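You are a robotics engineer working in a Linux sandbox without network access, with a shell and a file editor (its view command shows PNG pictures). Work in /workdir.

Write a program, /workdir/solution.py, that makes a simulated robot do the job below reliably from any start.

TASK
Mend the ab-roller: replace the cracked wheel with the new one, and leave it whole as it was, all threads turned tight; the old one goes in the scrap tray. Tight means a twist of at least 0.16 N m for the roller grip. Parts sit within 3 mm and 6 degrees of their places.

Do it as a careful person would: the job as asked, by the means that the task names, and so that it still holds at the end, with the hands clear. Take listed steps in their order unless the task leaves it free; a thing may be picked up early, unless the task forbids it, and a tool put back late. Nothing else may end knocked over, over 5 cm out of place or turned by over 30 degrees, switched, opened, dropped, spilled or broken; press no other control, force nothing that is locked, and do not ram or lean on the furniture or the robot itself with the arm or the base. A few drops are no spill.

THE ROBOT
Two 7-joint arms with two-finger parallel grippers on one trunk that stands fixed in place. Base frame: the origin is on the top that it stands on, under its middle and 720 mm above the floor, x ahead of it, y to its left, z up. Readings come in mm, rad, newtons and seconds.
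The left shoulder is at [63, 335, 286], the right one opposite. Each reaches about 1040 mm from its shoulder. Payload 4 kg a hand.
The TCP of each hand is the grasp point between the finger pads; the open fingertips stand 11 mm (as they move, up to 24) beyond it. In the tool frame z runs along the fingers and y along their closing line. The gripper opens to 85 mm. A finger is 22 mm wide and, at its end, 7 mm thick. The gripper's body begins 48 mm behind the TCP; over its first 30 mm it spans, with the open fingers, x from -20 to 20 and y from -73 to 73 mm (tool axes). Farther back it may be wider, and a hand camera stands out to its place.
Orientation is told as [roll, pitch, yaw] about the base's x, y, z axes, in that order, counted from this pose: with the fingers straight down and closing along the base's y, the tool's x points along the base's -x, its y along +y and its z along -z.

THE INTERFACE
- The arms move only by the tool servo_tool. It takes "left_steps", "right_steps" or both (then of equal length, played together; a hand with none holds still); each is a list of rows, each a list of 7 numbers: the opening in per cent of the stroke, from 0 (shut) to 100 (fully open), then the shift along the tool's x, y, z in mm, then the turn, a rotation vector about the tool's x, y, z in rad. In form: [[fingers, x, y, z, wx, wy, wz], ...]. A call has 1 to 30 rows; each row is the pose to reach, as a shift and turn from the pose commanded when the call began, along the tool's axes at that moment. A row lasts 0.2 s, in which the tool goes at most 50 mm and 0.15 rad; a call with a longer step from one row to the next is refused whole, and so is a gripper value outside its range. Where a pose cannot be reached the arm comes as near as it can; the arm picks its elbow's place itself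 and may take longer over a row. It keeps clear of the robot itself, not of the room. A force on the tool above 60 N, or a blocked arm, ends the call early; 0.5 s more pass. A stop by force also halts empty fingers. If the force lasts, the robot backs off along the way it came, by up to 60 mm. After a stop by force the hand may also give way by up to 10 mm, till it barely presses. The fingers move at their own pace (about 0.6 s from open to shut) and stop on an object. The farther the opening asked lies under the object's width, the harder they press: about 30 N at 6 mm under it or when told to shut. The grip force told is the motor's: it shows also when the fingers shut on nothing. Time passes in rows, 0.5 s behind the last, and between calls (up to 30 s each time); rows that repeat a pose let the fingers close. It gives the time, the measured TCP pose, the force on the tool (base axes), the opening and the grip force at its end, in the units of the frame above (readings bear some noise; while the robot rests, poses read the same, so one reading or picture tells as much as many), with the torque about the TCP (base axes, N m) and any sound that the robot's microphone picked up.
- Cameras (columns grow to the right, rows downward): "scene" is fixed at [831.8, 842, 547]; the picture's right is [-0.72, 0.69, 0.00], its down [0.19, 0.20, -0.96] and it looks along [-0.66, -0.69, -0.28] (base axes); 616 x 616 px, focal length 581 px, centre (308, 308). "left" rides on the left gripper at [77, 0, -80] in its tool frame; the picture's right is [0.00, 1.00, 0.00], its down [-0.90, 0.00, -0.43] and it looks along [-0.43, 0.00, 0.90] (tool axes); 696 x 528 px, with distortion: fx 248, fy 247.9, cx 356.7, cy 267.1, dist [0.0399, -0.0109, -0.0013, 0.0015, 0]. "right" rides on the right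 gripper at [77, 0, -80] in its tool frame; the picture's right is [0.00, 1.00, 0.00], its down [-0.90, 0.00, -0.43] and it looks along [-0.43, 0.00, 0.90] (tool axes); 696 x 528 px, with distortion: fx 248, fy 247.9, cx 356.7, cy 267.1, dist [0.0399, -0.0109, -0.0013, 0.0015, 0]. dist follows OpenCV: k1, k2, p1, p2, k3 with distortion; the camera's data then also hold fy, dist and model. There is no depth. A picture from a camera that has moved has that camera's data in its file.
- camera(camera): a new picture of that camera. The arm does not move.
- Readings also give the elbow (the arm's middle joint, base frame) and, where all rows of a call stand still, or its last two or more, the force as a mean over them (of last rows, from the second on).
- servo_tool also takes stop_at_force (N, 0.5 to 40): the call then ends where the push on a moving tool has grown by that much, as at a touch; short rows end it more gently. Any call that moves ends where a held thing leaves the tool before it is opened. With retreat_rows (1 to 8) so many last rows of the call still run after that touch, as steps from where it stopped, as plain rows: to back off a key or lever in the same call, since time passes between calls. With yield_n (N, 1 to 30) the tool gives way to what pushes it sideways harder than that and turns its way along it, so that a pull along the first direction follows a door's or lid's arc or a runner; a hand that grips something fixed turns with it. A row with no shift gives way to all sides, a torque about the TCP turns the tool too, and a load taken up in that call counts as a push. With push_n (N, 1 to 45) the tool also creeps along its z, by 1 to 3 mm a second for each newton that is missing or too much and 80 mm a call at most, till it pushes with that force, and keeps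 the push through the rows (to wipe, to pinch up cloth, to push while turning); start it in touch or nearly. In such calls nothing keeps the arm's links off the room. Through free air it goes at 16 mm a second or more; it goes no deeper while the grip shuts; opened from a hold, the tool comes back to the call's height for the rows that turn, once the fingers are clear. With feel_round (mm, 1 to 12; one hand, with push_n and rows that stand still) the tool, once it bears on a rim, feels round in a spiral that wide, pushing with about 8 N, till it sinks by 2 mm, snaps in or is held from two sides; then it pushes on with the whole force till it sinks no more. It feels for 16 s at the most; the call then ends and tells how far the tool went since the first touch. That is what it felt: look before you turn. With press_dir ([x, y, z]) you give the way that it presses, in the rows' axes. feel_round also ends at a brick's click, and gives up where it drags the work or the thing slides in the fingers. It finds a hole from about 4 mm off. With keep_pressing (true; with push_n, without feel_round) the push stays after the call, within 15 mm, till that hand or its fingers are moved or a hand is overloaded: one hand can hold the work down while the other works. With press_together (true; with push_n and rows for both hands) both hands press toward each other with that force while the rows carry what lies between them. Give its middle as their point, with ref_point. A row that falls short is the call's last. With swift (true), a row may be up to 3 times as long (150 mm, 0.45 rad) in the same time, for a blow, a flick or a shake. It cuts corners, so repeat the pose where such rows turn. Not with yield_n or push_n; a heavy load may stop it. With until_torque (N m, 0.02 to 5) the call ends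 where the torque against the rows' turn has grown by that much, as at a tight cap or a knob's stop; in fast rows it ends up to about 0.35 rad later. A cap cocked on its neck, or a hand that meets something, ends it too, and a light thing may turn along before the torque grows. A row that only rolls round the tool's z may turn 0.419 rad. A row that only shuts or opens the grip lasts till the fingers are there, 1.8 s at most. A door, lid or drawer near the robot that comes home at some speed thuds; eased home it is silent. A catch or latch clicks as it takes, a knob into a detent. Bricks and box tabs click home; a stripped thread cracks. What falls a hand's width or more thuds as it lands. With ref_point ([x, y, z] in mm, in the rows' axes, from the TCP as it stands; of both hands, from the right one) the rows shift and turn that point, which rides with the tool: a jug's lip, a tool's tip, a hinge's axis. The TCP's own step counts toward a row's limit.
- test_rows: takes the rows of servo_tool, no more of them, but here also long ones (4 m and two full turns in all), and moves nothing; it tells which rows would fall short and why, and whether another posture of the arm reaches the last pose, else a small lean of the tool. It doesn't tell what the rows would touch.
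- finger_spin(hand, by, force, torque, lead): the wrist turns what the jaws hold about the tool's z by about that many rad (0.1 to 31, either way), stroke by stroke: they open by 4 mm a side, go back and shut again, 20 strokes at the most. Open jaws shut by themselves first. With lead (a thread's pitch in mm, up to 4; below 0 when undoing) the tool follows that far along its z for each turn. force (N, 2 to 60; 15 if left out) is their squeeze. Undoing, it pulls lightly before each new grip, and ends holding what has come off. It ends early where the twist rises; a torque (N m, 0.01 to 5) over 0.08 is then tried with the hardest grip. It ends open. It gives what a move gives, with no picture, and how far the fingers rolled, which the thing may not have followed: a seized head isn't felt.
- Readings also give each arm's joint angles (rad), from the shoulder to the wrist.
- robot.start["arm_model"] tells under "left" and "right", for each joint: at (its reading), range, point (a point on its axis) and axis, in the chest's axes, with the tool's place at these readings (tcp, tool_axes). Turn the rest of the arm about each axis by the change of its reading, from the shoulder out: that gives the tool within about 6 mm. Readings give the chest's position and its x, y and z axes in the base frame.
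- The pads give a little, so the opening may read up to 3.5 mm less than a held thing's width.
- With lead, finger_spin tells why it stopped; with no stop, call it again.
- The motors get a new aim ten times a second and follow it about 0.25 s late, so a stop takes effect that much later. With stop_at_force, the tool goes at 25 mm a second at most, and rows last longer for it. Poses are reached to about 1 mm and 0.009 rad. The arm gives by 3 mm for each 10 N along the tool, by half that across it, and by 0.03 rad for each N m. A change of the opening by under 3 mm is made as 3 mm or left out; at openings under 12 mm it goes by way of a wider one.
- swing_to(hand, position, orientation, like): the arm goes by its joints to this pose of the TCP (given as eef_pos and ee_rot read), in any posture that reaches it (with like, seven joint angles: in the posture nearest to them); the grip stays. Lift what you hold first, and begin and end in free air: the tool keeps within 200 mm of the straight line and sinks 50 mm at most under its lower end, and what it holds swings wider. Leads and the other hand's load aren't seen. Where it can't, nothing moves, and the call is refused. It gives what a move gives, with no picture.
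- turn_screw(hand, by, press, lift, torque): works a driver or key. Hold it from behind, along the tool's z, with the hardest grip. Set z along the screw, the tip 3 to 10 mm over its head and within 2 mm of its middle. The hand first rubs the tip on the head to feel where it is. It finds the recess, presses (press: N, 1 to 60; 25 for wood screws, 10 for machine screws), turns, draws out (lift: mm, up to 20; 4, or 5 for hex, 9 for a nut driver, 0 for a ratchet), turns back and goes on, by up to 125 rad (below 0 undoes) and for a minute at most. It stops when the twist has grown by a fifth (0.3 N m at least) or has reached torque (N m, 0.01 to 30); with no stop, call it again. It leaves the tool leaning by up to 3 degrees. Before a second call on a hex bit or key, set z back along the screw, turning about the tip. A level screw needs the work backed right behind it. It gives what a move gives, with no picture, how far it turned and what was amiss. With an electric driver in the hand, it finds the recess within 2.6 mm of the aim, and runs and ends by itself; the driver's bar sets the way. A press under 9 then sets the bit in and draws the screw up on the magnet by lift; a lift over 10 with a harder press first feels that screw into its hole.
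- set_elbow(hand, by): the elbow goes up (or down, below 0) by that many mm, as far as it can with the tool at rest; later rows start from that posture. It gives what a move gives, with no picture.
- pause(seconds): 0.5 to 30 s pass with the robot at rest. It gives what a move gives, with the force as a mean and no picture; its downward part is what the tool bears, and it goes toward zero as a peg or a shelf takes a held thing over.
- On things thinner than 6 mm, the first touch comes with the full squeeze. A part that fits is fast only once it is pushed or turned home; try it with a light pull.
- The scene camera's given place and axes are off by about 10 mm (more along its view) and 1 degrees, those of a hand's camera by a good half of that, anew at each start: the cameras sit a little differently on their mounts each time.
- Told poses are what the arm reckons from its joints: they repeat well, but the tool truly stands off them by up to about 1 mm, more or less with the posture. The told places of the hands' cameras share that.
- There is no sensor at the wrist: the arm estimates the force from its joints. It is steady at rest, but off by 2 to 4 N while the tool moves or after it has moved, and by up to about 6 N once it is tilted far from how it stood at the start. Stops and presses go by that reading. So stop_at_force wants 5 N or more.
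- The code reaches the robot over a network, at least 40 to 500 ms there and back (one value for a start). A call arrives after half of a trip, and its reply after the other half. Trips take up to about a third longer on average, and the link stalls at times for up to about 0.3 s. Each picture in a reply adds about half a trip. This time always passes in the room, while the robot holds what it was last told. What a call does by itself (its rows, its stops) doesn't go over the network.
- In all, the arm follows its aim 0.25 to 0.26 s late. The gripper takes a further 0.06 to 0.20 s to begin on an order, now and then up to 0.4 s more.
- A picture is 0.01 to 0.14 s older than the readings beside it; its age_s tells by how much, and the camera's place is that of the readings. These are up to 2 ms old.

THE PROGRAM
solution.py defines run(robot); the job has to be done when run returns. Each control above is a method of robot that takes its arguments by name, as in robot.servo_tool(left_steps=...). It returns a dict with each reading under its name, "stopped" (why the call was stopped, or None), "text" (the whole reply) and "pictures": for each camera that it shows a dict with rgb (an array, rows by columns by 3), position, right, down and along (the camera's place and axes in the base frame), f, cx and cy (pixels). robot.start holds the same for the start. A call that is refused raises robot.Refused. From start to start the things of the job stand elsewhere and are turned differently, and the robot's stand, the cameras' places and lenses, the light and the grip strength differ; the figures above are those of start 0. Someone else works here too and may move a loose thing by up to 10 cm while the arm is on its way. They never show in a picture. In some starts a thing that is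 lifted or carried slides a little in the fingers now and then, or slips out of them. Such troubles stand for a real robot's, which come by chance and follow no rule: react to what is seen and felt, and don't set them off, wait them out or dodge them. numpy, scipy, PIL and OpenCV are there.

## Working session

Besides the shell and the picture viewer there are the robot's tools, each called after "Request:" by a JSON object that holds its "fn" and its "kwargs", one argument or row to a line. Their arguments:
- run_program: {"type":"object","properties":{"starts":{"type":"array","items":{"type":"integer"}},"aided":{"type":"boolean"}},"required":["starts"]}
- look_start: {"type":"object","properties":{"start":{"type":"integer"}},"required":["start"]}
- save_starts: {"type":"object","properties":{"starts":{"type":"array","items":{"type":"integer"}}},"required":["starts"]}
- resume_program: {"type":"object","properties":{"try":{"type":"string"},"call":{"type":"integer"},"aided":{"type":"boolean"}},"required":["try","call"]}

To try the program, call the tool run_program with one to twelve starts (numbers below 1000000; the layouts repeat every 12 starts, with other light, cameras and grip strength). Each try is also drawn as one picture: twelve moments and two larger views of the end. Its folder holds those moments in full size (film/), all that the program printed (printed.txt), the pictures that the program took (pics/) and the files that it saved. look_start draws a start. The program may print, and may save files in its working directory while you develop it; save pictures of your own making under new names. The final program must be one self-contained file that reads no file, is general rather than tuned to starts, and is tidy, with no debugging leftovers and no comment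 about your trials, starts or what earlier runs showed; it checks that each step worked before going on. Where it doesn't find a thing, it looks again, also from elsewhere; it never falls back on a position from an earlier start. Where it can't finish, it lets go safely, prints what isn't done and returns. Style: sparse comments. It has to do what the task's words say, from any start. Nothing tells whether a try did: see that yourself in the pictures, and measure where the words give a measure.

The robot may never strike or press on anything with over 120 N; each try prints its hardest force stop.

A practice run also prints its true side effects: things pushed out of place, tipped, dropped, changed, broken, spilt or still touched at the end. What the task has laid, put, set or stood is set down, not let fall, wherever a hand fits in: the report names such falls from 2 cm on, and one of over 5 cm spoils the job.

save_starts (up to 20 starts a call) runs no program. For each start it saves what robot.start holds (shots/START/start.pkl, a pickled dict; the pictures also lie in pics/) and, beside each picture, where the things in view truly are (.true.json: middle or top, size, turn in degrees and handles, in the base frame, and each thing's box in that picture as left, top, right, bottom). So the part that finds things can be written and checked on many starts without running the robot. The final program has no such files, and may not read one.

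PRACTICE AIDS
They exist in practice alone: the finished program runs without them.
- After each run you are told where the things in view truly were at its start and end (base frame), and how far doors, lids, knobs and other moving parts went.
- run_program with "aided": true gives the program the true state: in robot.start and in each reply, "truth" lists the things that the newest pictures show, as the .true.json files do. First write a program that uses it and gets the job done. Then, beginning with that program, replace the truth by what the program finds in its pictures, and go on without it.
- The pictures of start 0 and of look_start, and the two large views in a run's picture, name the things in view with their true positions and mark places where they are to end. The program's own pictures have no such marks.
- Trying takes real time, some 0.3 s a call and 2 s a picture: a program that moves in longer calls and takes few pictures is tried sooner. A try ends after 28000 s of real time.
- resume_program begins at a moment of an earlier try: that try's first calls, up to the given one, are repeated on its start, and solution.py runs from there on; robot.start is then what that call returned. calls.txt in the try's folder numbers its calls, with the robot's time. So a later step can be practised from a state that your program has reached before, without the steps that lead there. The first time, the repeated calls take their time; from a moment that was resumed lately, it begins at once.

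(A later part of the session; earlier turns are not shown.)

View /tmp/z.png

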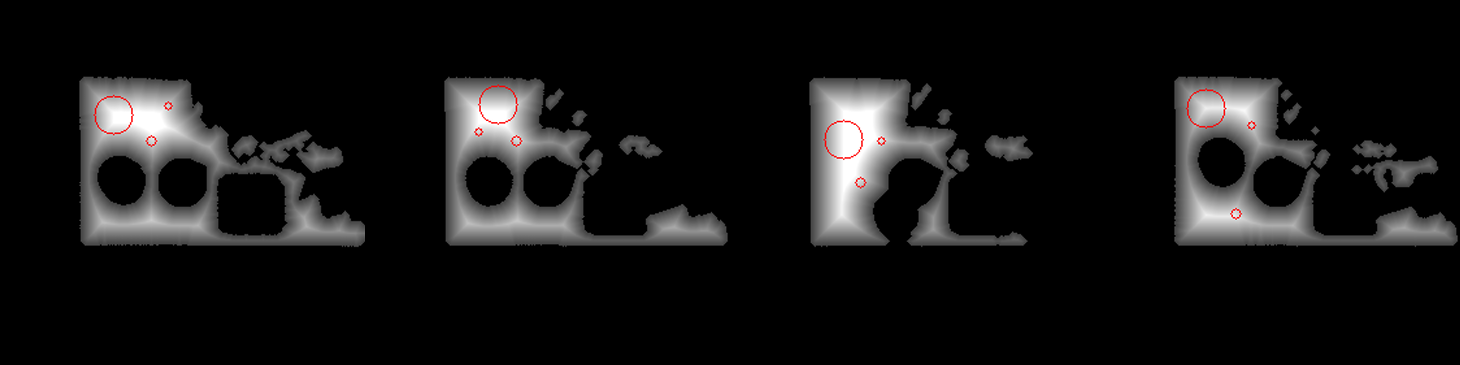

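```bash
cd /workdir && ls && ls dev && cat dev/build.sh && cat dev/p1_vision.py
```

```text
__pycache__
dev
pics
runs
shots
solution.py
start0
build.sh
core.py
debug.py
fit0.py
lib0.py
lib1.py
p1_vision.py
p2_arm.py
p3_job.py
sheet.py
t_col.py
t_scene.py
util.py
#!/bin/sh
cd /workdir
cat dev/p1_vision.py dev/p2_arm.py dev/p3_job.py > dev/core.py
if [ "$1" = final ]; then cp dev/core.py solution.py; else cat dev/core.py dev/debug.py $1 > solution.py; fi
python3 -m py_compile solution.py
"""Mend the ab-roller: strip the axle, scrap the cracked wheel, rebuild it with the new one.

Lengths are in mm, angles in rad. A part's pose is its foot (the middle of its
underside) and its axis.
"""
from dataclasses import dataclass, field
from functools import cached_property

import cv2
import numpy as np
from scipy import ndimage
from scipy.optimize import least_squares
from scipy.spatial.transform import Rotation

UP = np.array([0.0, 0.0, 1.0])
RIM_RADIUS, RIM_HEIGHT = 68.0, 22.0
LOWEST_SEAT, STUD_TOP = 112.0, 206.0
TRAY_HALF, TRAY_HEIGHT, TRAY_FLOOR = 95.0, 35.0, 4.0
PITCH = 1.75


class Retry(Exception):
    """A step did not work, and may be tried again."""


class GiveUp(Exception):
    """The job cannot be finished."""


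def unit(v):
    return v / np.linalg.norm(v, axis=-1, keepdims=True)


def wrap(angle):
    return (angle + np.pi) % (2 * np.pi) - np.pi


def turn(rotvec):
    return Rotation.from_rotvec(rotvec).as_matrix()


def turn_between(a, b):
    return Rotation.from_matrix(a.T @ b).as_rotvec()


def at(place, z):
    return np.array([place[0], place[1], z], float)


def apart(a, b):
    return np.linalg.norm(np.asarray(a)[..., :2] - np.asarray(b)[..., :2], axis=-1)


def grid(centre, half, step, z):
    span = np.arange(-half, half + step / 2, step)
    x, y = np.meshgrid(centre[0] + span, centre[1] + span, indexing="ij")
    return np.stack([x, y, np.full_like(x, z)], -1)


# ---------------------------------------------------------------- parts

def arc(height, radius, first, last, count, outward=1):
    """Outline rows of height, radius, angle from the camera's side, and which way is out."""
    return [(height, radius, a, outward) for a in np.radians(np.linspace(first, last, count))]


@dataclass(eq=False)
class Kind:
    colour: str
    radius: float
    height: float
    held_width: float
    outline: np.ndarray
    band: float


WHEEL = Kind("orange", 75, 36, 37.4, np.array(arc(RIM_HEIGHT, RIM_RADIUS, 0, 355, 72)), 3.5)
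SPACER = Kind("white", 17.3, 12, 34.3, np.array(
    arc(12, 17.3, 80, 280, 24) + arc(12, 10, -100, 100, 14, -1)), 3.0)
GRIP = Kind("black", 21, 100, 31.7, np.array(
    arc(97, 15.5, 100, 260, 14) + arc(1, 20.5, -70, 70, 10)
    + [row for z in range(30, 95, 6) for row in arc(z, 15.5, -80, 80, 2)]), 4.0)


# ---------------------------------------------------------------- seeing

class View:
    """One picture with its camera's geometry; mount corrects the told place and axes."""

    def __init__(self, picture, mount=None):
        self.picture = picture
        self.mount = np.zeros(6) if mount is None else mount
        self.lens = np.array([[picture["f"], 0, picture["cx"]],
                              [0, picture.get("fy", picture["f"]), picture["cy"]], [0, 0, 1]])
        self.dist = np.array(picture.get("dist", np.zeros(5)), float)
        rgb = cv2.GaussianBlur(picture["rgb"].astype(np.float32), (0, 0), 0.7)
        high, low = rgb.max(2), rgb.min(2)
        grey = (low > 0.78 * high) & (low > 60) & (high < 235)
        tint = np.median(rgb[grey], axis=0) if grey.sum() > 2000 else np.full(3, 150, np.float32)
        self.rgb = rgb / tint
        self.clear = np.ones(rgb.shape[:2], np.float32)

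    def camera(self):
        axes = np.column_stack([self.picture[k] for k in ("right", "down", "along")])
        return self.picture["position"] + axes @ self.mount[:3], axes @ turn(self.mount[3:])

    def project(self, points):
        origin, axes = self.camera()
        local = (points - origin) @ axes
        depth = np.maximum(local[..., 2], 0.45 * np.hypot(local[..., 0], local[..., 1]) + 1e-6)
        x, y = local[..., 0] / depth, local[..., 1] / depth
        k1, k2, p1, p2, k3 = self.dist
        rr = x * x + y * y
        gain = 1 + rr * (k1 + rr * (k2 + rr * k3))
        bent = np.stack([x * gain + 2 * p1 * x * y + p2 * (rr + 2 * x * x),
                         y * gain + 2 * p2 * x * y + p1 * (rr + 2 * y * y)], -1)
        return bent * self.lens.diagonal()[:2] + self.lens[:2, 2]

    def cast(self, pixels, through, normal):
        """Where the pixels' rays meet the planes through the given points."""
        origin, axes = self.camera()
        flat = cv2.undistortPoints(pixels.reshape(-1, 1, 2), self.lens, self.dist).reshape(-1, 2)
        rays = np.column_stack([flat, np.ones(len(flat))]) @ axes.T
        return origin + rays * (((through - origin) @ normal) / (rays @ normal))[:, None]

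    def sample(self, image, points, order=1):
        pixels = self.project(points)
        return ndimage.map_coordinates(image, [pixels[..., 1], pixels[..., 0]], order=order)

    def hide(self, points):
        hull = cv2.convexHull(self.project(points).round().astype(np.int32))
        cv2.fillConvexPoly(self.clear, hull, 0)

    def _hue_mask(self, lowest, highest):
        r, g, b = self.rgb.transpose(2, 0, 1)
        hue = (g - b) / np.maximum(r - b, 1e-3)
        mask = (r - b > np.minimum(0.42 * r, 0.3)) & (r > 0.42) & (hue > lowest) & (hue < highest)
        return mask.astype(np.float32)

    @cached_property
    def orange(self):
        return self._hue_mask(0.13, 0.55)

    @cached_property
    def red(self):
        return self._hue_mask(-0.25, 0.11)

    @cached_property
    def black(self):
        return (self.rgb.max(2) < 0.48).astype(np.float32) * self.clear

    @cached_property
    def white(self):
        level = self.rgb.min(2)
        around = cv2.medianBlur(np.clip(level * 128, 0, 255).astype(np.uint8), 71) / 128
        return np.clip((level - around) / 0.25, 0, 1).astype(np.float32) * (level > 0.7)

    @cached_property
    def bare(self):
        """Smooth grey, as the bench is where nothing lies on it."""
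        soft = cv2.GaussianBlur(self.rgb, (0, 0), 1.2)
        r, g, b = soft.transpose(2, 0, 1)
        grey = (abs(r - g) < 0.12 * g) & (b - g > -0.1 * g) & (b - g < 0.25 * g) & (g > 0.5)
        return (grey & (np.hypot(*np.gradient(g)) < 0.028)).astype(np.float32)

    def contrast(self, kind):
        """An image in which the part is brighter than what lies round it."""
        if kind is WHEEL:
            return self.rgb[..., 0]
        return self.rgb.min(2) if kind is SPACER else -self.rgb.max(2)


def outline(view, kind, foot, axis=UP, every=1):
    """Outline points and outward directions for one foot or an array of feet."""
    height, radius, angle, sign = (c[:, None] for c in kind.outline[::every].T)
    side = unit(np.cross(axis, view.camera()[0] - foot) + 1e-9)[..., None, :]
    radial = np.cos(angle) * np.cross(side, axis) + np.sin(angle) * side
    return foot[..., None, :] + height * axis + radius * radial, sign * radial


def likeness(view, kind, feet, axis=UP):
    """From 1, where the part's colour ends just at its outline, down to 0 or less."""
    points, out = outline(view, kind, feet, axis, every=2 if kind is WHEEL else 1)
    mask = getattr(view, kind.colour)
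    inner, outer = points - kind.band * out, points + kind.band * out
    seen = view.sample(view.clear, outer, 0)
    agree = (view.sample(mask, inner) - view.sample(mask, outer)) * seen
    return agree.sum(-1) / np.maximum(seen.sum(-1), 0.6 * seen.shape[-1])


def candidates(view, kind, around, half, z, least=0.5):
    """Likely feet of upright parts at height z, with their likeness, the best first."""
    feet = grid(around, half, 0.7 * kind.band, z).reshape(-1, 3)
    points, out = outline(view, kind, feet, every=len(kind.outline) // 4)
    inner = view.sample(getattr(view, kind.colour), points - kind.band * out, 0)
    feet = feet[inner.mean(-1) > 0.45]
    scores = likeness(view, kind, feet)
    found = []
    while len(feet) and scores.max() > least and len(found) < 5:
        best = feet[scores.argmax()]
        found.append((best, scores.max()))
        keep = apart(feet, best) > 1.5 * kind.radius
        feet, scores = feet[keep], scores[keep]
    return found


def trace(view, kind, foot, axis, reach):
    """The edge pixels near the expected outline, and the outline rows they belong to."""
    points, out = outline(view, kind, foot, axis)
    shifts = np.linspace(-reach, reach, 41)
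    lines = points[:, None] + shifts[:, None] * out[:, None]
    fall = -ndimage.gaussian_filter1d(view.sample(view.contrast(kind), lines), 2, order=1)
    index = np.arange(len(points))
    peak = fall[:, 1:-1].argmax(1) + 1
    before, top, after = (fall[index, peak + k] for k in (-1, 0, 1))
    fine = np.clip(0.5 * (after - before) / np.maximum(2 * top - before - after, 1e-9), -1, 1)
    edge = points + (shifts[peak] + fine * reach / 20)[:, None] * out
    good = (top > max(0.35 * np.percentile(top, 75), 0.003)) & (abs(peak - 20) < 18)
    good &= view.sample(view.clear, edge + 2 * out) * view.sample(view.clear, edge - 2 * out) > 0.99
    if kind is WHEEL:
        good &= view.sample(view.orange, edge - 3 * out) > view.sample(view.orange, edge + 3 * out)
    return view.project(edge[good]), kind.outline[good]


def misfit(view, edges, foot, axis):
    pixels, rows = edges
    centres = foot + rows[:, :1] * axis
    return np.linalg.norm(view.cast(pixels, centres, axis) - centres, axis=1) - rows[:, 1]


def fit(view, kind, foot, axis=UP, freedoms=2, reach=6.0):
    """Refine x, y, then z, then the tilt, as far as freedoms goes. None if it isn't there."""
    def pose(values):
        full = np.concatenate([values, np.zeros(5 - freedoms)])
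        return foot + full[:3], turn([full[3] / 100, full[4] / 100, 0]) @ axis

    values = np.zeros(freedoms)
    for span in (reach, (reach + 3) / 2, 3.0):
        edges = trace(view, kind, *pose(values), span)
        if len(edges[0]) < 0.35 * len(kind.outline):
            return None
        result = least_squares(lambda v: misfit(view, edges, *pose(v)), values,
                               loss="soft_l1", f_scale=0.4)
        values = result.x
    return pose(values) if (abs(result.fun) < 1.2).sum() > 0.45 * len(kind.outline) else None


def calibrate(views, foot):
    """The camera mount's error and the wheel's foot, from several views of one level wheel."""
    sightings = []
    for view in views:
        near = candidates(view, WHEEL, foot, 40, foot[2], 0.2)
        pose = fit(view, WHEEL, near[0][0], freedoms=3, reach=10) if near else None
        if pose:
            edges = trace(view, WHEEL, *pose, 3.0)
            doubt = 0.1 + 0.0015 * np.linalg.norm(view.camera()[0] - foot)
            sightings.append((view, edges, np.sqrt(2 / len(edges[0])) / doubt))
    if len(sightings) < 4:
        raise Retry("the roller's wheel is not seen well enough")

    def errors(values):
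        for view in views:
            view.mount = values[:6] * [1, 1, 1, 0.002, 0.002, 0.002]
        return np.concatenate([values[:6] / 5] + [
            weight * misfit(view, edges, at(values[6:], foot[2]), UP) for view, edges, weight in sightings])

    values = least_squares(errors, [0] * 6 + [*foot[:2]], loss="soft_l1", f_scale=0.7).x
    errors(values)
    return views[0].mount, at(values[6:], foot[2])


def roller_candidates(view):
    """Places where a wheel is seen at the upper seat with the black grip above it."""
    seat = LOWEST_SEAT + WHEEL.height
    found = []
    for foot, score in candidates(view, WHEEL, (200, 0), 1100, seat, 0.3):
        column = foot + np.outer(np.linspace(70, 135, 8), UP)
        found.append((foot, score * view.sample(view.black, column).mean()))
    return sorted((f for f in found if f[1] > 0.2), key=lambda f: -f[1])


def find_tray(view):
    """The middle of the red tray if the whole of it shows, else None."""
    step = 2.5
    cells = grid(view.camera()[0], 600, step, TRAY_FLOOR)
    red = view.sample(view.red, cells) * view.sample(view.red, cells + (TRAY_HEIGHT - TRAY_FLOOR) * UP)
    red = ndimage.binary_opening(red > 0.5, iterations=1).astype(np.uint8)
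    for contour in cv2.findContours(red, cv2.RETR_EXTERNAL, cv2.CHAIN_APPROX_SIMPLE)[0]:
        (col, row), sides, _ = cv2.minAreaRect(contour)
        filled = cv2.contourArea(contour) > 0.75 * sides[0] * sides[1]
        if filled and all(abs(step * (side + 1) - 2 * TRAY_HALF) < 10 for side in sides):
            return cells[0, 0] + step * np.array([row, col, 0])
    return None
```

```bash
cd /workdir && cat dev/p2_arm.py && cat dev/debug.py && cat dev/util.py
```

```text
# ---------------------------------------------------------------- moving

STROKE = 85.0
FINGERTIP = 24.0
PINCH = 15.0
LOOKOUT = 450.0
MAST = np.array([-35.0, 0.0, 0.0])
HAND_SPHERES = np.array([
    (0, 32, 12, 12), (0, -32, 12, 12), (0, 42, -18, 18), (0, -42, -18, 18),
    (0, 46, -55, 26), (0, -46, -55, 26), (85, 0, -98, 28), (-48, 0, -110, 28),
    (55, 0, -160, 45), (0, 0, -120, 42), (0, 0, -200, 45), (0, 0, -290, 70)], float)


def tool_axes(heading, lean=0.0):
    """Fingers down, the camera on the heading's side, the wrist leaning that way."""
    return turn(heading * UP) @ turn([0, lean, 0]) @ np.diag([1.0, -1.0, -1.0])


def cylinder(foot, radius, height, axis=UP):
    side = unit(np.cross(axis, [0.6, 0.8, 0.1]))
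    angle = np.linspace(0, 2 * np.pi, 24)[:, None]
    ring = foot + radius * (np.cos(angle) * side + np.sin(angle) * np.cross(axis, side))
    return np.vstack([ring, ring + height * axis])


class Arm:
    def __init__(self, robot, side):
        self.robot, self.side = robot, side
        self.reading = robot.start
        self.opening = STROKE
        self.mount = np.zeros(6)
        model = robot.start["arm_model"][side]
        chest, axes = robot.start["chest position"], np.array(robot.start["chest axes"])
        joints = chest + np.array(model["point"] + [model["tcp"]]) @ axes
        self.shoulder = at(joints[0], joints[1][2])
        upper, fore, self.hand_length = np.linalg.norm(np.diff(joints[1::2], axis=0), axis=1)
        bend = model["range"][3][1]
        self.nearest = np.sqrt(upper ** 2 + fore ** 2 + 2 * upper * fore * np.cos(bend)) + 18
        self.farthest = upper + fore - 35

    def read(self, name):
        return np.array(self.reading[f"{self.side}_{name}"], float)

    @property
    def position(self):
        return self.read("eef_pos")

    @property
    def axes(self):
        return Rotation.from_euler("xyz", self.read("ee_rot")).as_matrix() * [-1, 1, -1]

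    @property
    def width(self):
        return float(self.read("grip_width"))

    def bearing(self, place):
        return np.arctan2(place[1] - self.shoulder[1], place[0] - self.shoulder[0])

    def outward(self, bearing, distance, z):
        return at(self.shoulder + distance * turn(bearing * UP)[:, 0], z)

    def reaches(self, position, axes):
        wrist = position - self.hand_length * axes[:, 2]
        if apart(np.linspace(self.shoulder, wrist, 20), MAST).min() < 105:
            return False
        return self.nearest < np.linalg.norm(wrist - self.shoulder) < self.farthest

    def play(self, rows, **options):
        """Play rows of shift and turn; returns why the call stopped early, if it did."""
        steps = [[100 * self.opening / STROKE, *map(float, row)] for row in rows]
        self.reading = self.robot.servo_tool(**{f"{self.side}_steps": steps}, **options)
        return self.reading["stopped"]

    def follow(self, poses, **options):
        for first in range(0, len(poses), 20):
            start, axes = self.position, self.axes
            stopped = self.play([[*(p - start) @ axes, *turn_between(axes, r)]
                                 for p, r in poses[first:first + 20]], **options)
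            if stopped:
                return stopped
        return None

    def go(self, position, axes=None, step=30.0, **options):
        start, begin = self.position, self.axes
        swing = turn_between(begin, begin if axes is None else axes)
        count = int(max(np.linalg.norm(position - start) / step, np.linalg.norm(swing) / 0.13)) + 1
        return self.follow([(start + t * (position - start), begin @ turn(t * swing))
                            for t in np.arange(1, count + 1) / count], **options)

    def feel(self, position, axes=None, force=6.0, step=4.0):
        """Go gently; true if something stopped the hand."""
        return bool(self.go(position, axes, step, stop_at_force=force))

    def sweep(self, position, axes):
        """Go round the arm's own base, never rolling the wrist through its dead zone."""
        def polar(p, r):
            heading = np.arctan2(r[0, 1], -r[1, 1])
            state = [self.bearing(p), apart(p, self.shoulder), p[2], wrap(heading - self.bearing(p))]
            return np.array(state), turn(-heading * UP) @ r

        (start, begin), (end, final) = polar(self.position, self.axes), polar(position, axes)
        change, swing = end - start, turn_between(begin, final)
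        length = np.linalg.norm(change[:3] * [max(start[1], end[1]), 1, 1])
        count = int(max(length / 35, np.hypot(change[0] + change[3], np.linalg.norm(swing)) / 0.13)) + 1
        poses = []
        for t in np.arange(1, count + 1) / count:
            bearing, distance, z, roll = start + t * change
            poses.append((self.outward(bearing, distance, z),
                          turn((bearing + roll) * UP) @ begin @ turn(t * swing)))
        return self.follow(poses)

    def travel(self, position, axes, height):
        """Up to the height, across, and down."""
        stopped = None
        if apart(position, self.position) > 12 or np.linalg.norm(turn_between(self.axes, axes)) > 0.1:
            if self.position[2] < height - 2:
                stopped = self.go(at(self.position, height))
            stopped = stopped or self.sweep(at(position, max(height, position[2])), axes)
        if not stopped and np.linalg.norm(position - self.position) > 1.5:
            stopped = self.go(position, axes)
        if stopped or np.linalg.norm(position - self.position) > 8:
            raise Retry(f"the {self.side} hand did not arrive ({stopped or 'out of reach'})")

    def fingers(self, opening):
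        self.opening = opening
        self.play([np.zeros(6)] * 2)

    def roll(self, angle, sink=0.0, step=0.4, **options):
        """Turn about the tool's z, clockwise as seen from above if the angle is positive."""
        count = int(abs(angle) / step) + 1
        return self.play(np.outer(np.arange(1, count + 1) / count, [0, 0, sink, 0, 0, angle]), **options)

    def view(self, picture):
        view = View(picture, self.mount)
        inner = self.width / 2 - 2
        for side in (1, -1):
            for section in (((inner, 26), (inner + 12, 26), (inner, -26), (inner + 18, -26)),
                            ((inner, -14), (inner + 38, -22), (0, -85), (82, -85))):
                corners = [(x, side * y, z) for x in (-14, 14) for y, z in section]
                corners += [(22, side * y, z) for y, z in section if section[0][1] < 0]
                view.hide(self.position + np.array(corners) @ self.axes.T)
        palm = [(x, y, z) for x in (-35, 35) for y in (-45, 45) for z in (-52, -90)]
        view.hide(self.position + np.array(palm) @ self.axes.T)
        return view

    def look(self):
        return self.view(self.robot.camera(camera=self.side)["pictures"][self.side])

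    def look_from(self, place):
        self.travel(at(place, LOOKOUT), tool_axes(self.bearing(place)), LOOKOUT)
        return self.look()

    def stand_aside(self):
        bearing = np.copysign(0.45, self.shoulder[1])
        self.travel(self.outward(bearing, 330, LOOKOUT), tool_axes(bearing), LOOKOUT)


# ---- development hooks
import pickle as _pk, sys as _sys, time as _time
np.set_printoptions(suppress=True, precision=2, linewidth=200)
_n = [0]
def _tr(r):
    return [(t['name'][:7], [int(v) for v in t['centre']], int(t['yaw']), t['tilt']) for t in r.get('truth', []) if 'centre' in t and t['name'] in ('wheel', 'white spacer', 'roller grip', 'cracked wheel', 'scrap tray')]
def _who():
    f, out = _sys._getframe(2), []
    while f and f.f_code.co_name != 'run':
        if f.f_code.co_name not in ('follow', 'attempt', '<lambda>', 'mend'): out.append(f.f_code.co_name)
        f = f.f_back
    return '>'.join(out[::-1][-4:])
_log = open('log.txt', 'w', buffering=1)
_print = print
def print(*a):
    _print(*a); _print('##', *a, file=_log)
def dbg(*a):
    _print('  #', *a, file=_log)
def _look(self):
    r = self.robot.camera(camera=self.side)
    pic = r['pictures'][self.side]
    _n[0] += 1
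    small = dict(pic, rgb=cv2.imencode('.png', pic['rgb'])[1])
    w = _who()
    _pk.dump(dict(pic=small, side=self.side, reading={k: v for k, v in self.reading.items() if k.startswith(self.side + '_')}, mount=self.mount.copy(), truth=r.get('truth'), who=w), open(f'v{_n[0]:03d}.pkl', 'wb'))
    _print(f'LOOK {_n[0]}', w, _tr(r), file=_log)
    return self.view(pic)
Arm.look = _look
_play = Arm.play
def _play2(self, rows, **o):
    out = _play(self, rows, **o)
    r = self.reading
    extra = [l[:150] for l in r['text'].split('\n') if not l.startswith(('left_', 'right_', 'chest', 'time', 'right joints', 'left joints'))]
    extra = ['TOUCH' if 'as much as was asked' in l else l for l in extra]
    _print(r['time'], _who(), self.position, 'F', self.read('force'), 'Mz', self.read('moment')[2], 'w', self.width, self.read('finger_force'), 'q', self.read('joint angles').round(1), extra or '', file=_log)
    return out
Arm.play = _play2
import sys,pickle,glob,os; sys.path.insert(0,'/workdir/dev')
from core import *
import core
np.set_printoptions(suppress=True, precision=2, linewidth=200)
class FakeRobot:
    start=pickle.load(open('/workdir/shots/0/start.pkl','rb'))
    Refused=RuntimeError
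def load(f, mount=None):
    d=pickle.load(open(f,'rb')); pic=dict(d['pic'],rgb=cv2.imdecode(d['pic']['rgb'],1))
    a=Arm(FakeRobot,d['side']); a.reading=d['reading']; a.mount=d['mount'].copy() if mount is None else mount
    v=a.view(pic); v.truth=d['truth']; v.arm=a; v.who=d['who']; v.name='/'.join(f.split('/')[-2:])[:-4]
    return v
def tile(ims,cols=4,scale=0.6,out='/tmp/z.png',names=None):
    L=[]
    for k,im in enumerate(ims):
        if im.ndim==2: im=np.dstack([im]*3)
        if im.dtype!=np.uint8: im=np.clip(im*255,0,255).astype(np.uint8)
        im=cv2.resize(np.ascontiguousarray(im[...,::-1]),None,fx=scale,fy=scale,interpolation=cv2.INTER_AREA if scale<1 else cv2.INTER_CUBIC)
        if names: cv2.putText(im,names[k],(3,14),0,0.45,(0,255,255),1)
        L.append(im)
    H=max(i.shape[0] for i in L); W=max(i.shape[1] for i in L); rows=(len(L)+cols-1)//cols
    S=np.zeros((H*rows,W*min(cols,len(L)),3),np.uint8)
    for k,i in enumerate(L): S[H*(k//cols):H*(k//cols)+i.shape[0],W*(k%cols):W*(k%cols)+i.shape[1]]=i
    cv2.imwrite(out,S)
def masks(v):
    return np.dstack([np.maximum(v.orange,v.red),v.orange*0.6,0*v.red])+v.bare[...,None]*0.5+(1-v.clear)[...,None]*[0,0,0.6]+v.black[...,None]*[0,0.25,0]
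if __name__=='__main__':
    V=[load(f) for f in sys.argv[3:]]
    tile([v.picture['rgb'] for v in V],int(sys.argv[1]),float(sys.argv[2]),names=[v.name for v in V])
```

```bash
cd /workdir && cat dev/p3_job.py
```

```text
# ---------------------------------------------------------------- the job

LEANS = (0.0, 0.1, -0.1, 0.2, -0.2, 0.28, -0.28, 0.36, 0.44)
ROLLS = np.radians([0, 30, -30, 60, -60, 90, -90, 120, -120])
CARRY = STUD_TOP + 25
TIGHT = 0.25


@dataclass(eq=False)
class Part:
    name: str
    kind: Kind
    foot: np.ndarray
    home: np.ndarray
    pinch: float
    axis: np.ndarray = field(default_factory=UP.copy)

    @property
    def mounted(self):
        return np.linalg.norm(self.foot - self.home) < 6


class Bench:
    """How far each point of the bench is from its edges and from what lies on it."""
    STEP = 5.0

    def __init__(self, views, axle):
        self.cells = grid(axle, 700, self.STEP, 0)
        bare = np.zeros(self.cells.shape[:2], bool)
        taken = bare.copy()
        for view in views:
            seen = (view.sample(view.clear, self.cells) > 0.99) & (apart(self.cells, view.camera()[0]) < 700)
            for radius, top in ((95, 195), (40, 305)):
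                seen &= ~self.behind(view, axle, radius, top)
            plain = view.sample(view.bare, self.cells) > 0.5
            bare |= seen & plain
            taken |= seen & ~plain
        patches, _ = ndimage.label(ndimage.binary_opening(bare & ~taken, iterations=3))
        near = np.unique(patches[(apart(self.cells, axle) < 330) & (patches > 0)])
        self.room = ndimage.distance_transform_edt(np.isin(patches, near)) * self.STEP

    def behind(self, view, axle, radius, top):
        origin = view.camera()[0]
        shares = np.linspace(0, top / origin[2], 16)[:, None, None, None]
        return apart(self.cells + shares * (origin - self.cells), axle).min(0) < radius

    def room_at(self, points):
        index = (points[:, :2] - self.cells[0, 0, :2]) / self.STEP
        return ndimage.map_coordinates(self.room, index.T, order=1)


class Job:
    def __init__(self, robot):
        self.robot = robot
        self.arms = [Arm(robot, "left"), Arm(robot, "right")]
        self.arm = None
        self.axle = self.tray = self.bench = None
        self.parts = []
        self.held = self.held_foot = self.held_axis = None
        self.lean = 0.0

    # ------------------------------------------------------------ finding things

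    def roller_guesses(self):
        pictures = self.robot.start["pictures"]
        views = [View(pictures["scene"])] + [arm.view(pictures[arm.side]) for arm in self.arms]
        found = [c for view in views for c in roller_candidates(view)]
        yield from (foot for foot, _ in sorted(found, key=lambda c: -c[1])[:3])
        for arm, other in (self.arms, self.arms[::-1]):
            other.stand_aside()
            for bearing in (-1.1, 0.0, 1.1):
                view = arm.look_from(arm.outward(bearing, 320, 0))
                yield from (foot for foot, score in roller_candidates(view) if score > 0.5)

    def find_roller(self):
        for guess in self.roller_guesses():
            self.arm, other = sorted(self.arms, key=lambda arm: abs(apart(guess, arm.shoulder) - 400))
            if not self.arm.reaches(at(guess, LOOKOUT), tool_axes(0)):
                continue
            other.stand_aside()
            view = self.arm.look_from(guess)
            for foot, score in roller_candidates(view):
                pose = fit(view, WHEEL, foot, freedoms=3, reach=10)
                if score > 0.4 and pose and abs(pose[0][2] - foot[2]) < 28:
                    self.axle = foot
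                    return view
        raise GiveUp("the ab-roller was not found")

    def lookouts(self):
        bearings = self.arm.bearing(self.axle) + np.array([-1.2, -0.6, 0.6, 1.2])
        places = [self.arm.outward(b, 310, LOOKOUT) for b in bearings if abs(b) < 1.8]
        return [p for p in places if self.arm.reaches(p, tool_axes(0))] + [self.axle]

    def get_ready(self):
        self.find_roller()
        for arm in sorted(self.arms, key=lambda arm: abs(apart(self.axle, arm.shoulder) - 400)):
            if not arm.reaches(at(self.axle, LOOKOUT), tool_axes(0)):
                continue
            if arm is not self.arm:
                self.arm.stand_aside()
            self.arm = arm
            views = [arm.look_from(place) for place in self.lookouts()]
            close = []
            for roll in (np.pi / 2, 0, -np.pi / 2):
                arm.travel(at(self.axle, 330), self.upright(roll), 330)
                close.append(arm.look())
            arm.mount, self.axle = calibrate(views + close, self.axle)
            self.bench = Bench(views, self.axle)
            self.list_parts(close + views)
            if self.lean_for(self.new, self.new.home) is not None and self.lean_for(self.cracked, self.tray) is not None:
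                return
        raise GiveUp("neither arm reaches the roller, the new wheel and the tray")

    def list_parts(self, views):
        trays = [tray for tray in map(find_tray, views) if tray is not None]
        wheels = [(score, pose[0]) for view in views
                  for foot, score in candidates(view, WHEEL, self.axle, 600, 0, 0.7)
                  if (pose := fit(view, WHEEL, foot))]
        if not trays or not wheels:
            raise Retry("the scrap tray or the new wheel was not found")
        self.tray = np.median(trays, axis=0)
        seats = [at(self.axle, LOWEST_SEAT + z) for z in np.cumsum([0, WHEEL.height, WHEEL.height, SPACER.height])]
        self.new = Part("new wheel", WHEEL, max(wheels, key=lambda w: w[0])[1], seats[0], 33)
        self.cracked = Part("cracked wheel", WHEEL, seats[0], seats[0], 33)
        self.sound = Part("sound wheel", WHEEL, seats[1], seats[1], 28)
        self.spacer = Part("spacer", SPACER, seats[2], seats[2], 11)
        self.grip = Part("grip", GRIP, seats[3], seats[3], 66)
        self.parts = [self.new, self.cracked, self.sound, self.spacer, self.grip]

    def sight(self, view, part, half=130):
        """Update the part's place from the view; false if it doesn't show near the last one."""
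        others = [p.foot for p in self.parts if p is not part and p.kind is part.kind]
        found = candidates(view, part.kind, part.foot, half, part.foot[2])
        for foot, score in sorted(found, key=lambda c: apart(c[0], part.foot) / 500 - c[1]):
            if all(np.linalg.norm(foot - other) > 30 for other in others):
                pose = fit(view, part.kind, foot)
                dbg('sight', part.name, foot, score, pose)
                if pose:
                    part.foot, part.axis = pose
                    return True
        return False

    def search(self, part):
        part.foot = at(part.foot, 0)
        for place in sorted(self.lookouts(), key=lambda p: apart(p, part.foot)):
            if self.sight(self.arm.look_from(place), part, 450):
                return
        raise GiveUp(f"the {part.name} was not found")

    # ------------------------------------------------------------ planning

    def upright(self, roll=0.0):
        return tool_axes(self.arm.bearing(self.axle) + roll)

    def obstacles(self, but):
        """Upright cylinders as rows of x, y, bottom, top and radius."""
        rows = [(*MAST[:2], 0, 130, 100), (*MAST[:2], 0, 900, 40),
                (*self.axle[:2], 0, 65, 50), (*self.axle[:2], 0, STUD_TOP, 22)]
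        rows += [(*arm.shoulder[:2], 0, 350, 60) for arm in self.arms]
        rows += [(*p.foot, p.foot[2] + p.kind.height, p.kind.radius) for p in self.parts if p is not but]
        return np.array(rows)

    def safe_height(self):
        tops = [p.foot[2] + p.kind.height for p in self.parts if p is not self.held]
        below = FINGERTIP if self.held is None else max(FINGERTIP, self.held_foot[2])
        return max(tops + [STUD_TOP]) + below + 25

    def hand_for(self, part, foot, lean):
        """The cost and the axes of the roomiest way to hold the part there, or None."""
        solids = self.obstacles(part)
        solids = solids[apart(solids, foot) > 10]
        options = []
        for roll in ROLLS:
            axes = tool_axes(self.arm.bearing(foot) + roll, lean)
            position = foot + part.pinch * UP - PINCH * axes[:, 2]
            if not self.arm.reaches(position, axes) or not self.arm.reaches(at(position, 290), axes):
                continue
            centres, radii = position + HAND_SPHERES[:, :3] @ axes.T, HAND_SPHERES[:, 3]
            across = apart(centres[:, None], solids) - solids[:, 4]
            above = np.maximum(solids[:, 2] - centres[:, 2:], centres[:, 2:] - solids[:, 3])
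            gap = (np.hypot(across.clip(0), above.clip(0)).min(1) - radii).min()
            cost = 4 * max(0, 25 - gap) + 4 * abs(roll) + 60 * abs(lean)
            if part.kind is not WHEEL and foot[2] < 50:
                cost += 0.3 * (radii - self.bench.room_at(centres)).max().clip(0)
            options.append((cost, axes))
        return min(options, key=lambda o: o[0], default=None)

    def lean_for(self, part, goal):
        """The hand's lean that suits both where the part is and where it goes."""
        options = []
        for lean in LEANS:
            ends = [self.hand_for(part, foot, lean) for foot in (part.foot, goal)]
            if all(ends):
                options.append((ends[0][0] + ends[1][0], lean))
        return min(options)[1] if options else None

    def best_spot(self, part):
        cells, solids = self.bench.cells, self.obstacles(part)
        room = np.minimum(self.bench.room, apart(cells, self.axle) - WHEEL.radius)
        tall = 30 * (solids[:, 3] > 60)
        room = np.minimum(room, (apart(cells[..., None, :], solids) - solids[:, 4] - tall).min(-1))
        room -= max(part.kind.radius, 45)
        distance = apart(cells, self.arm.shoulder)
        awkward = np.maximum(310 - distance, distance - 560).clip(0)
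        score = np.minimum(room, 50) - 0.03 * apart(cells, self.axle) - 0.4 * awkward
        score[room < 8] = -np.inf
        for index in np.argsort(-score, axis=None)[:4000:8]:
            spot = cells.reshape(-1, 3)[index]
            if score.flat[index] > -np.inf and self.hand_for(part, spot, self.lean if self.held else 0):
                dbg('spot', part.name, spot, room.flat[index])
                return spot
        raise GiveUp(f"there is no room on the bench for the {part.name}")

    def free_spot(self, part):
        for _ in range(3):
            spot = self.best_spot(part)
            view = self.arm.look_from(spot)
            cells = grid(spot, 90, 5, 0)
            cells = cells[apart(cells, spot) < max(part.kind.radius, 45) + 5]
            if view.sample(view.bare, cells).mean() > 0.97:
                return spot
            views = [self.arm.look_from(place) for place in self.lookouts()] + [view]
            self.bench = Bench(views, self.axle)
            for loose in self.parts:
                if not loose.mounted:
                    any(self.sight(v, loose) for v in views)
        raise Retry(f"no free place for the {part.name} was seen")

    # ------------------------------------------------------------ handling

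    def approach(self, part, goal):
        """Hover over the part and confirm its place; returns the pose for the grasp."""
        arm = self.arm
        arm.opening = part.kind.held_width + 20
        for _ in range(5):
            self.lean = self.lean_for(part, goal)
            if self.lean is None:
                raise GiveUp(f"the {part.name} is out of reach")
            axes = self.hand_for(part, part.foot, self.lean)[1]
            offset = (part.pinch + 8 * abs(self.lean)) * UP - PINCH * axes[:, 2]
            arm.travel(part.foot + offset + 55 * UP, axes, self.safe_height())
            before = part.foot
            if part.mounted:
                return part.foot + offset, axes
            if not self.sight(arm.look(), part):
                self.search(part)
            elif apart(before, part.foot) < 6:
                return part.foot + offset, axes
        raise Retry(f"the {part.name} does not stay put")

    def clasp(self, part):
        arm = self.arm
        arm.fingers(0)
        if abs(arm.width - part.kind.held_width) > 2.2:
            raise Retry(f"the fingers did not get the {part.name}")
        self.held = part
        self.held_foot = (part.foot - arm.position) @ arm.axes * [1, 0, 1]
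        self.held_axis = unit(part.axis @ arm.axes * [1, 0, 1])

    def check_hold(self):
        part = self.held
        if abs(self.arm.width - part.kind.held_width) > 4:
            raise Retry(f"the {part.name} slipped from the fingers")
        part.foot = self.arm.position + self.arm.axes @ self.held_foot

    def take(self, part, goal):
        arm = self.arm
        position, axes = self.approach(part, goal)
        arm.go(position + 32 * UP, axes)
        if arm.feel(position, axes, step=5) and arm.position[2] - position[2] > 3:
            raise Retry(f"the fingers met something on the way to the {part.name}")
        if part.mounted:
            self.refine_home(part)
        self.clasp(part)
        if part.mounted and arm.feel(position + (STUD_TOP + 6 - part.foot[2]) * UP, axes, force=14, step=5):
            raise Retry(f"the {part.name} did not come off the axle")
        self.lift()

    def refine_home(self, part):
        wheel = self.sound if part is self.spacer else part
        pose = fit(self.arm.look(), WHEEL, wheel.home, freedoms=3)
        dbg('home', part.name, pose, self.axle)
        if not pose or np.linalg.norm(pose[0] - wheel.home) > 4:
            raise Retry(f"the {wheel.name} is not on the axle")
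        part.foot = part.home = pose[0] + (part.home[2] - wheel.home[2]) * UP
        self.new.home = self.cracked.home

    def lift(self):
        self.arm.go(at(self.arm.position, self.safe_height()))
        self.check_hold()

    def inspect_hold(self):
        """Measure how a wheel sits in the fingers."""
        arm, part = self.arm, self.held
        self.check_hold()
        view = arm.look()
        if part.kind is WHEEL:
            pose = fit(view, WHEEL, part.foot, arm.axes @ self.held_axis, freedoms=5, reach=12)
            if not pose:
                raise Retry(f"the {part.name} does not show in the fingers")
            dbg('hold', self.held_foot, self.held_axis * 57.3, '->', (pose[0] - arm.position) @ arm.axes, pose[1] @ arm.axes * 57.3)
            self.held_foot, self.held_axis = (pose[0] - arm.position) @ arm.axes, pose[1] @ arm.axes
        return view

    def holding_at(self, foot, axes=None):
        """The tool's pose that stands the held part level at that place."""
        if axes is None:
            choice = self.hand_for(self.held, foot, self.lean)
            if choice is None:
                raise Retry(f"the hand cannot bring the {self.held.name} there")
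            axes = choice[1]
        axes = turn(np.cross(axes @ self.held_axis, UP)) @ axes
        return foot - axes @ self.held_foot, axes

    def carry(self, foot, clearance, axes=None):
        """Bring the held part over that place; returns the pose that stands it there."""
        position, level = self.holding_at(foot, axes)
        self.arm.travel(position + clearance * UP, level, self.safe_height())
        self.inspect_hold()
        return self.holding_at(foot, axes)

    def lower(self, position, axes, force=6.0):
        """Lower the held part until it bears; returns how far above the pose that was."""
        touched = self.arm.feel(position - 6 * UP, axes, force)
        self.check_hold()
        if not touched:
            raise Retry(f"the {self.held.name} found nothing to rest on")
        return self.arm.position[2] - position[2]

    def release(self):
        arm, part = self.arm, self.held
        self.check_hold()
        arm.fingers(part.kind.held_width + 20)
        self.held = None
        arm.go(arm.position + 55 * UP)

    def set_down(self, spot):
        part = self.held
        if self.lower(*self.carry(spot, 45)) > 12:
            raise Retry(f"something is in the way of the {part.name}")
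        self.release()
        part.foot = at(part.foot, spot[2])
        view = self.arm.look()
        if not self.sight(view, part, 30):
            raise Retry(f"the {part.name} is not where it was set down")

    def let_go(self):
        """Get the hand empty and clear, setting down what it still holds."""
        arm, part = self.arm, self.held
        dbg('let go', arm.width, arm.reading['text'][-300:])
        arm.look()
        if part is not None and arm.width > 15:
            arm.feel(at(arm.position, self.safe_height()), force=14, step=5)
            self.set_down(self.best_spot(part))
        else:
            self.held = None
            arm.fingers(min(STROKE, max(arm.width + 15, 55)))
            arm.go(at(arm.position, max(arm.position[2], self.safe_height())))
            arm.look()
            if part is not None:
                self.search(part)

    # ------------------------------------------------------------ the thread

    def comes_free(self):
        """Pull lightly on the grip; if the thread holds, ease off again."""
        arm = self.arm
        height = arm.position[2]
        arm.play([[0, 0, -3.5, 0, 0, 0]] * 3)
        if arm.position[2] - height > 1.8:
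            return True
        arm.play([[0, 0, 3.5, 0, 0, 0]])
        return False

    def regrip(self, roll, height):
        arm = self.arm
        arm.fingers(GRIP.held_width + 12)
        self.held = None
        arm.roll(-2 * roll)
        arm.go(at(self.grip.home, height), self.upright(roll))

    def unscrew(self):
        arm, grip = self.arm, self.grip
        arm.opening = GRIP.held_width + 20
        position = grip.home + (grip.pinch + PINCH) * UP
        arm.travel(position + 50 * UP, self.upright(-1.55), self.safe_height())
        if arm.feel(position, self.upright(-1.55), step=5):
            raise Retry("the fingers met something on the way to the grip")
        for stroke in range(1, 17):
            self.clasp(grip)
            arm.roll(-3.1, -0.7 * PITCH)
            grip.foot = grip.home + min(stroke / 2, 4) * PITCH * UP
            if self.comes_free():
                return
            self.regrip(-1.55, grip.foot[2] + grip.pinch + PINCH)
        raise GiveUp("the grip does not come off its thread")

    def twist(self):
        """Turn on in small steps; the twist that the grip then holds against them."""
        twists = []
        for _ in range(12):
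            self.arm.play([[0, 0, 0, 0, 0, 0.03]] + [[0, 0, 0, 0, 0, 0.06]] * 3)
            twists.append(self.arm.read("moment")[2])
            if len(twists) >= 4 and not 0.08 < np.mean(twists[-4:]) < 0.36:
                break
        return np.mean(twists[-4:])

    def screw_on(self, grip):
        arm = self.arm
        self.take(grip, grip.home)
        start = grip.home + 4 * PITCH * UP
        position, axes = self.carry(start, 20, self.upright(1.55))
        arm.go(position + 8 * UP, axes)
        if self.lower(position, axes) > 1.6:
            arm.play([np.zeros(6)] * 3, push_n=8, feel_round=5)
        height = arm.position[2]
        arm.play([[0, 0, 1.5, 0, 0, 0]])
        for stroke in range(1, 15):
            if arm.roll(3.1, PITCH / 2, step=0.2, until_torque=0.3):
                twist = self.twist()
                dbg('twist', twist, stroke)
                if twist >= TIGHT:
                    self.release()
                    grip.foot = grip.home
                    return
            if stroke == 1 and self.comes_free():
                raise Retry("the grip's thread did not take")
            self.regrip(1.55, height - min(stroke / 2, 4) * PITCH)
            self.clasp(grip)
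        raise GiveUp("the grip does not get tight")

    # ------------------------------------------------------------ the steps

    def put_aside(self, part):
        if not part.mounted:
            return
        spot = self.free_spot(part)
        if part is self.grip:
            self.unscrew()
            self.lift()
        else:
            self.take(part, spot)
        self.set_down(spot)

    def scrap(self, part):
        tray = find_tray(self.arm.look_from(self.tray))
        self.tray = tray if tray is not None else self.tray
        self.take(part, self.tray)
        self.set_down(self.tray)

    def mount(self, part):
        arm = self.arm
        self.take(part, part.home)
        rise = STUD_TOP - part.home[2]
        position, axes = self.carry(part.home, rise + 20)
        arm.go(position + (rise + 5) * UP, axes)
        for _ in range(3):
            if self.lower(position, axes, 7) < 3.5:
                self.release()
                part.foot = part.home
                arm.look()
                return
            arm.play([np.zeros(6)] * 3, push_n=8, feel_round=5)
            position = at(arm.position, position[2])
        raise Retry(f"the {part.name} does not go down the axle")

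    def attempt(self, step, *parts):
        for _ in range(4):
            try:
                return step(*parts)
            except Retry as trouble:
                print("Trying again:", trouble)
                self.let_go()
        raise GiveUp("too many tries")

    def mend(self):
        self.attempt(self.get_ready)
        dbg('ready', self.arm.side, self.axle, self.arm.mount, self.tray, self.new.foot)
        for part in (self.grip, self.spacer, self.sound):
            self.attempt(self.put_aside, part)
        self.attempt(self.scrap, self.cracked)
        for part in (self.new, self.sound, self.spacer):
            self.attempt(self.mount, part)
        self.attempt(self.screw_on, self.grip)
        self.arm.look_from(self.axle)


def run(robot):
    job = Job(robot)
    try:
        job.mend()
        print("Done.")
    except (GiveUp, Retry) as trouble:
        print("Not done:", trouble)
```

```bash
cd /workdir && dev/build.sh && echo ok
```

```text
ok
```

Request:
{"fn": "run_program", "kwargs": {
  "starts": [1,0],
  "aided": true
}}

```text
start 1: the program ran to its end; ended at 487 s after 267 calls; force stops 0; side effects: none; picture: runs/014_start1/film.png
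truly, at the start (base frame, mm): wheel middle [147.0, -744.0, 18.0], turned -137.0 degrees; wheel middle [151.0, -520.0, 166.0], turned 90.0 degrees; white spacer middle [150.0, -520.0, 190.0], turned 90.0 degrees; roller grip middle [151.0, -520.0, 246.0], turned 90.0 degrees; cracked wheel middle [151.0, -520.0, 130.0], turned 90.0 degrees; scrap top [241.0, -270.0, 4.0], turned 90.0 degrees
truly, at the end (base frame, mm): wheel middle [150.0, -520.0, 130.0], turned -124.0 degrees; wheel middle [150.0, -520.0, 166.0], turned 90.0 degrees; white spacer middle [150.0, -520.0, 190.0], turned 89.0 degrees; roller grip middle [151.0, -520.0, 246.0], turned -111.0 degrees; cracked wheel middle [240.0, -270.0, 22.0], turned 173.0 degrees; scrap top [240.0, -270.0, 4.0], turned 90.0 degrees
truly, parts that move: yellow prize box left inner wall turns from 90 (shut) to 0 (open) degrees: 0 at the start, 0 to 0 on the way, 0 at the end
Done.

start 0: the program ran to its end; ended at 214 s after 108 calls; force stops 0; side effects: none; picture: runs/014_start0/film.png
truly, at the start (base frame, mm): wheel middle [231.0, -156.0, 18.0], turned 144.0 degrees; wheel middle [151.0, -20.0, 166.0], turned 90.0 degrees; white spacer middle [150.0, -20.0, 190.0], turned 90.0 degrees; roller grip middle [151.0, -20.0, 246.0], turned 90.0 degrees; cracked wheel middle [151.0, -20.0, 130.0], turned 90.0 degrees; scrap top [241.0, 230.0, 4.0], turned 90.0 degrees
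truly, at the end (base frame, mm): wheel middle [231.0, -156.0, 18.0], turned 144.0 degrees; wheel middle [150.0, -20.0, 166.0], turned 90.0 degrees; white spacer middle [312.0, 451.0, 6.0], turned -138.0 degrees; roller grip middle [316.0, 41.0, 50.0], turned -171.0 degrees; cracked wheel middle [150.0, -20.0, 130.0], turned 90.0 degrees; scrap top [241.0, 230.0, 4.0], turned 90.0 degrees; purple wound rope middle [199.0, 550.0, 16.0], turned 94.0 degrees; scrap tray middle [241.0, 230.0, 18.0], turned 90.0 degrees; yellow prize box left inner wall middle [242.0, 670.0, 2.0], turned to 0.0 degrees (shut 90.0, open 0.0); yellow prize box left wall top middle [242.0, 706.0, 2.0], turned to 0.0 degrees (shut 90.0, open 0.0); yellow prize box left outer wall middle [242.0, 743.0, 2.0], turned to -0.0 degrees (shut 90.0, open 0.0); yellow prize box left back ear middle [155.0, 755.0, 2.0], turned to 0.0 degrees (shut 90.0, open 0.0); yellow prize box left lid wing middle [66.0, 763.0, 2.0], turned to 0.0 degrees (shut 90.0, open 0.0); leaflet middle [-104.0, 361.0, 133.0], turned 92.0 degrees; yellow prize box middle [242.0, 880.0, 2.0], turned 90.0 degrees; red wound rope middle [249.0, -505.0, 16.0], turned 93.0 degrees
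truly, parts that move: yellow prize box left inner wall turns from 90 (shut) to 0 (open) degrees: 0 at the start, 0 to 0 on the way, 0 at the end; yellow prize box left wall top turns from 90 (shut) to 0 (open) degrees: 0 at the start, 0 to 0 on the way, 0 at the end; yellow prize box left outer wall turns from 90 (shut) to 0 (open) degrees: -0 at the start, -0 to -0 on the way, -0 at the end; yellow prize box left back ear turns from 90 (shut) to 0 (open) degrees: 0 at the start, 0 to 0 on the way, 0 at the end; yellow prize box left lid wing turns from 90 (shut) to 0 (open) degrees: 0 at the start, 0 to 0 on the way, 0 at the end
Not done: there is no room on the bench for the sound wheel
```

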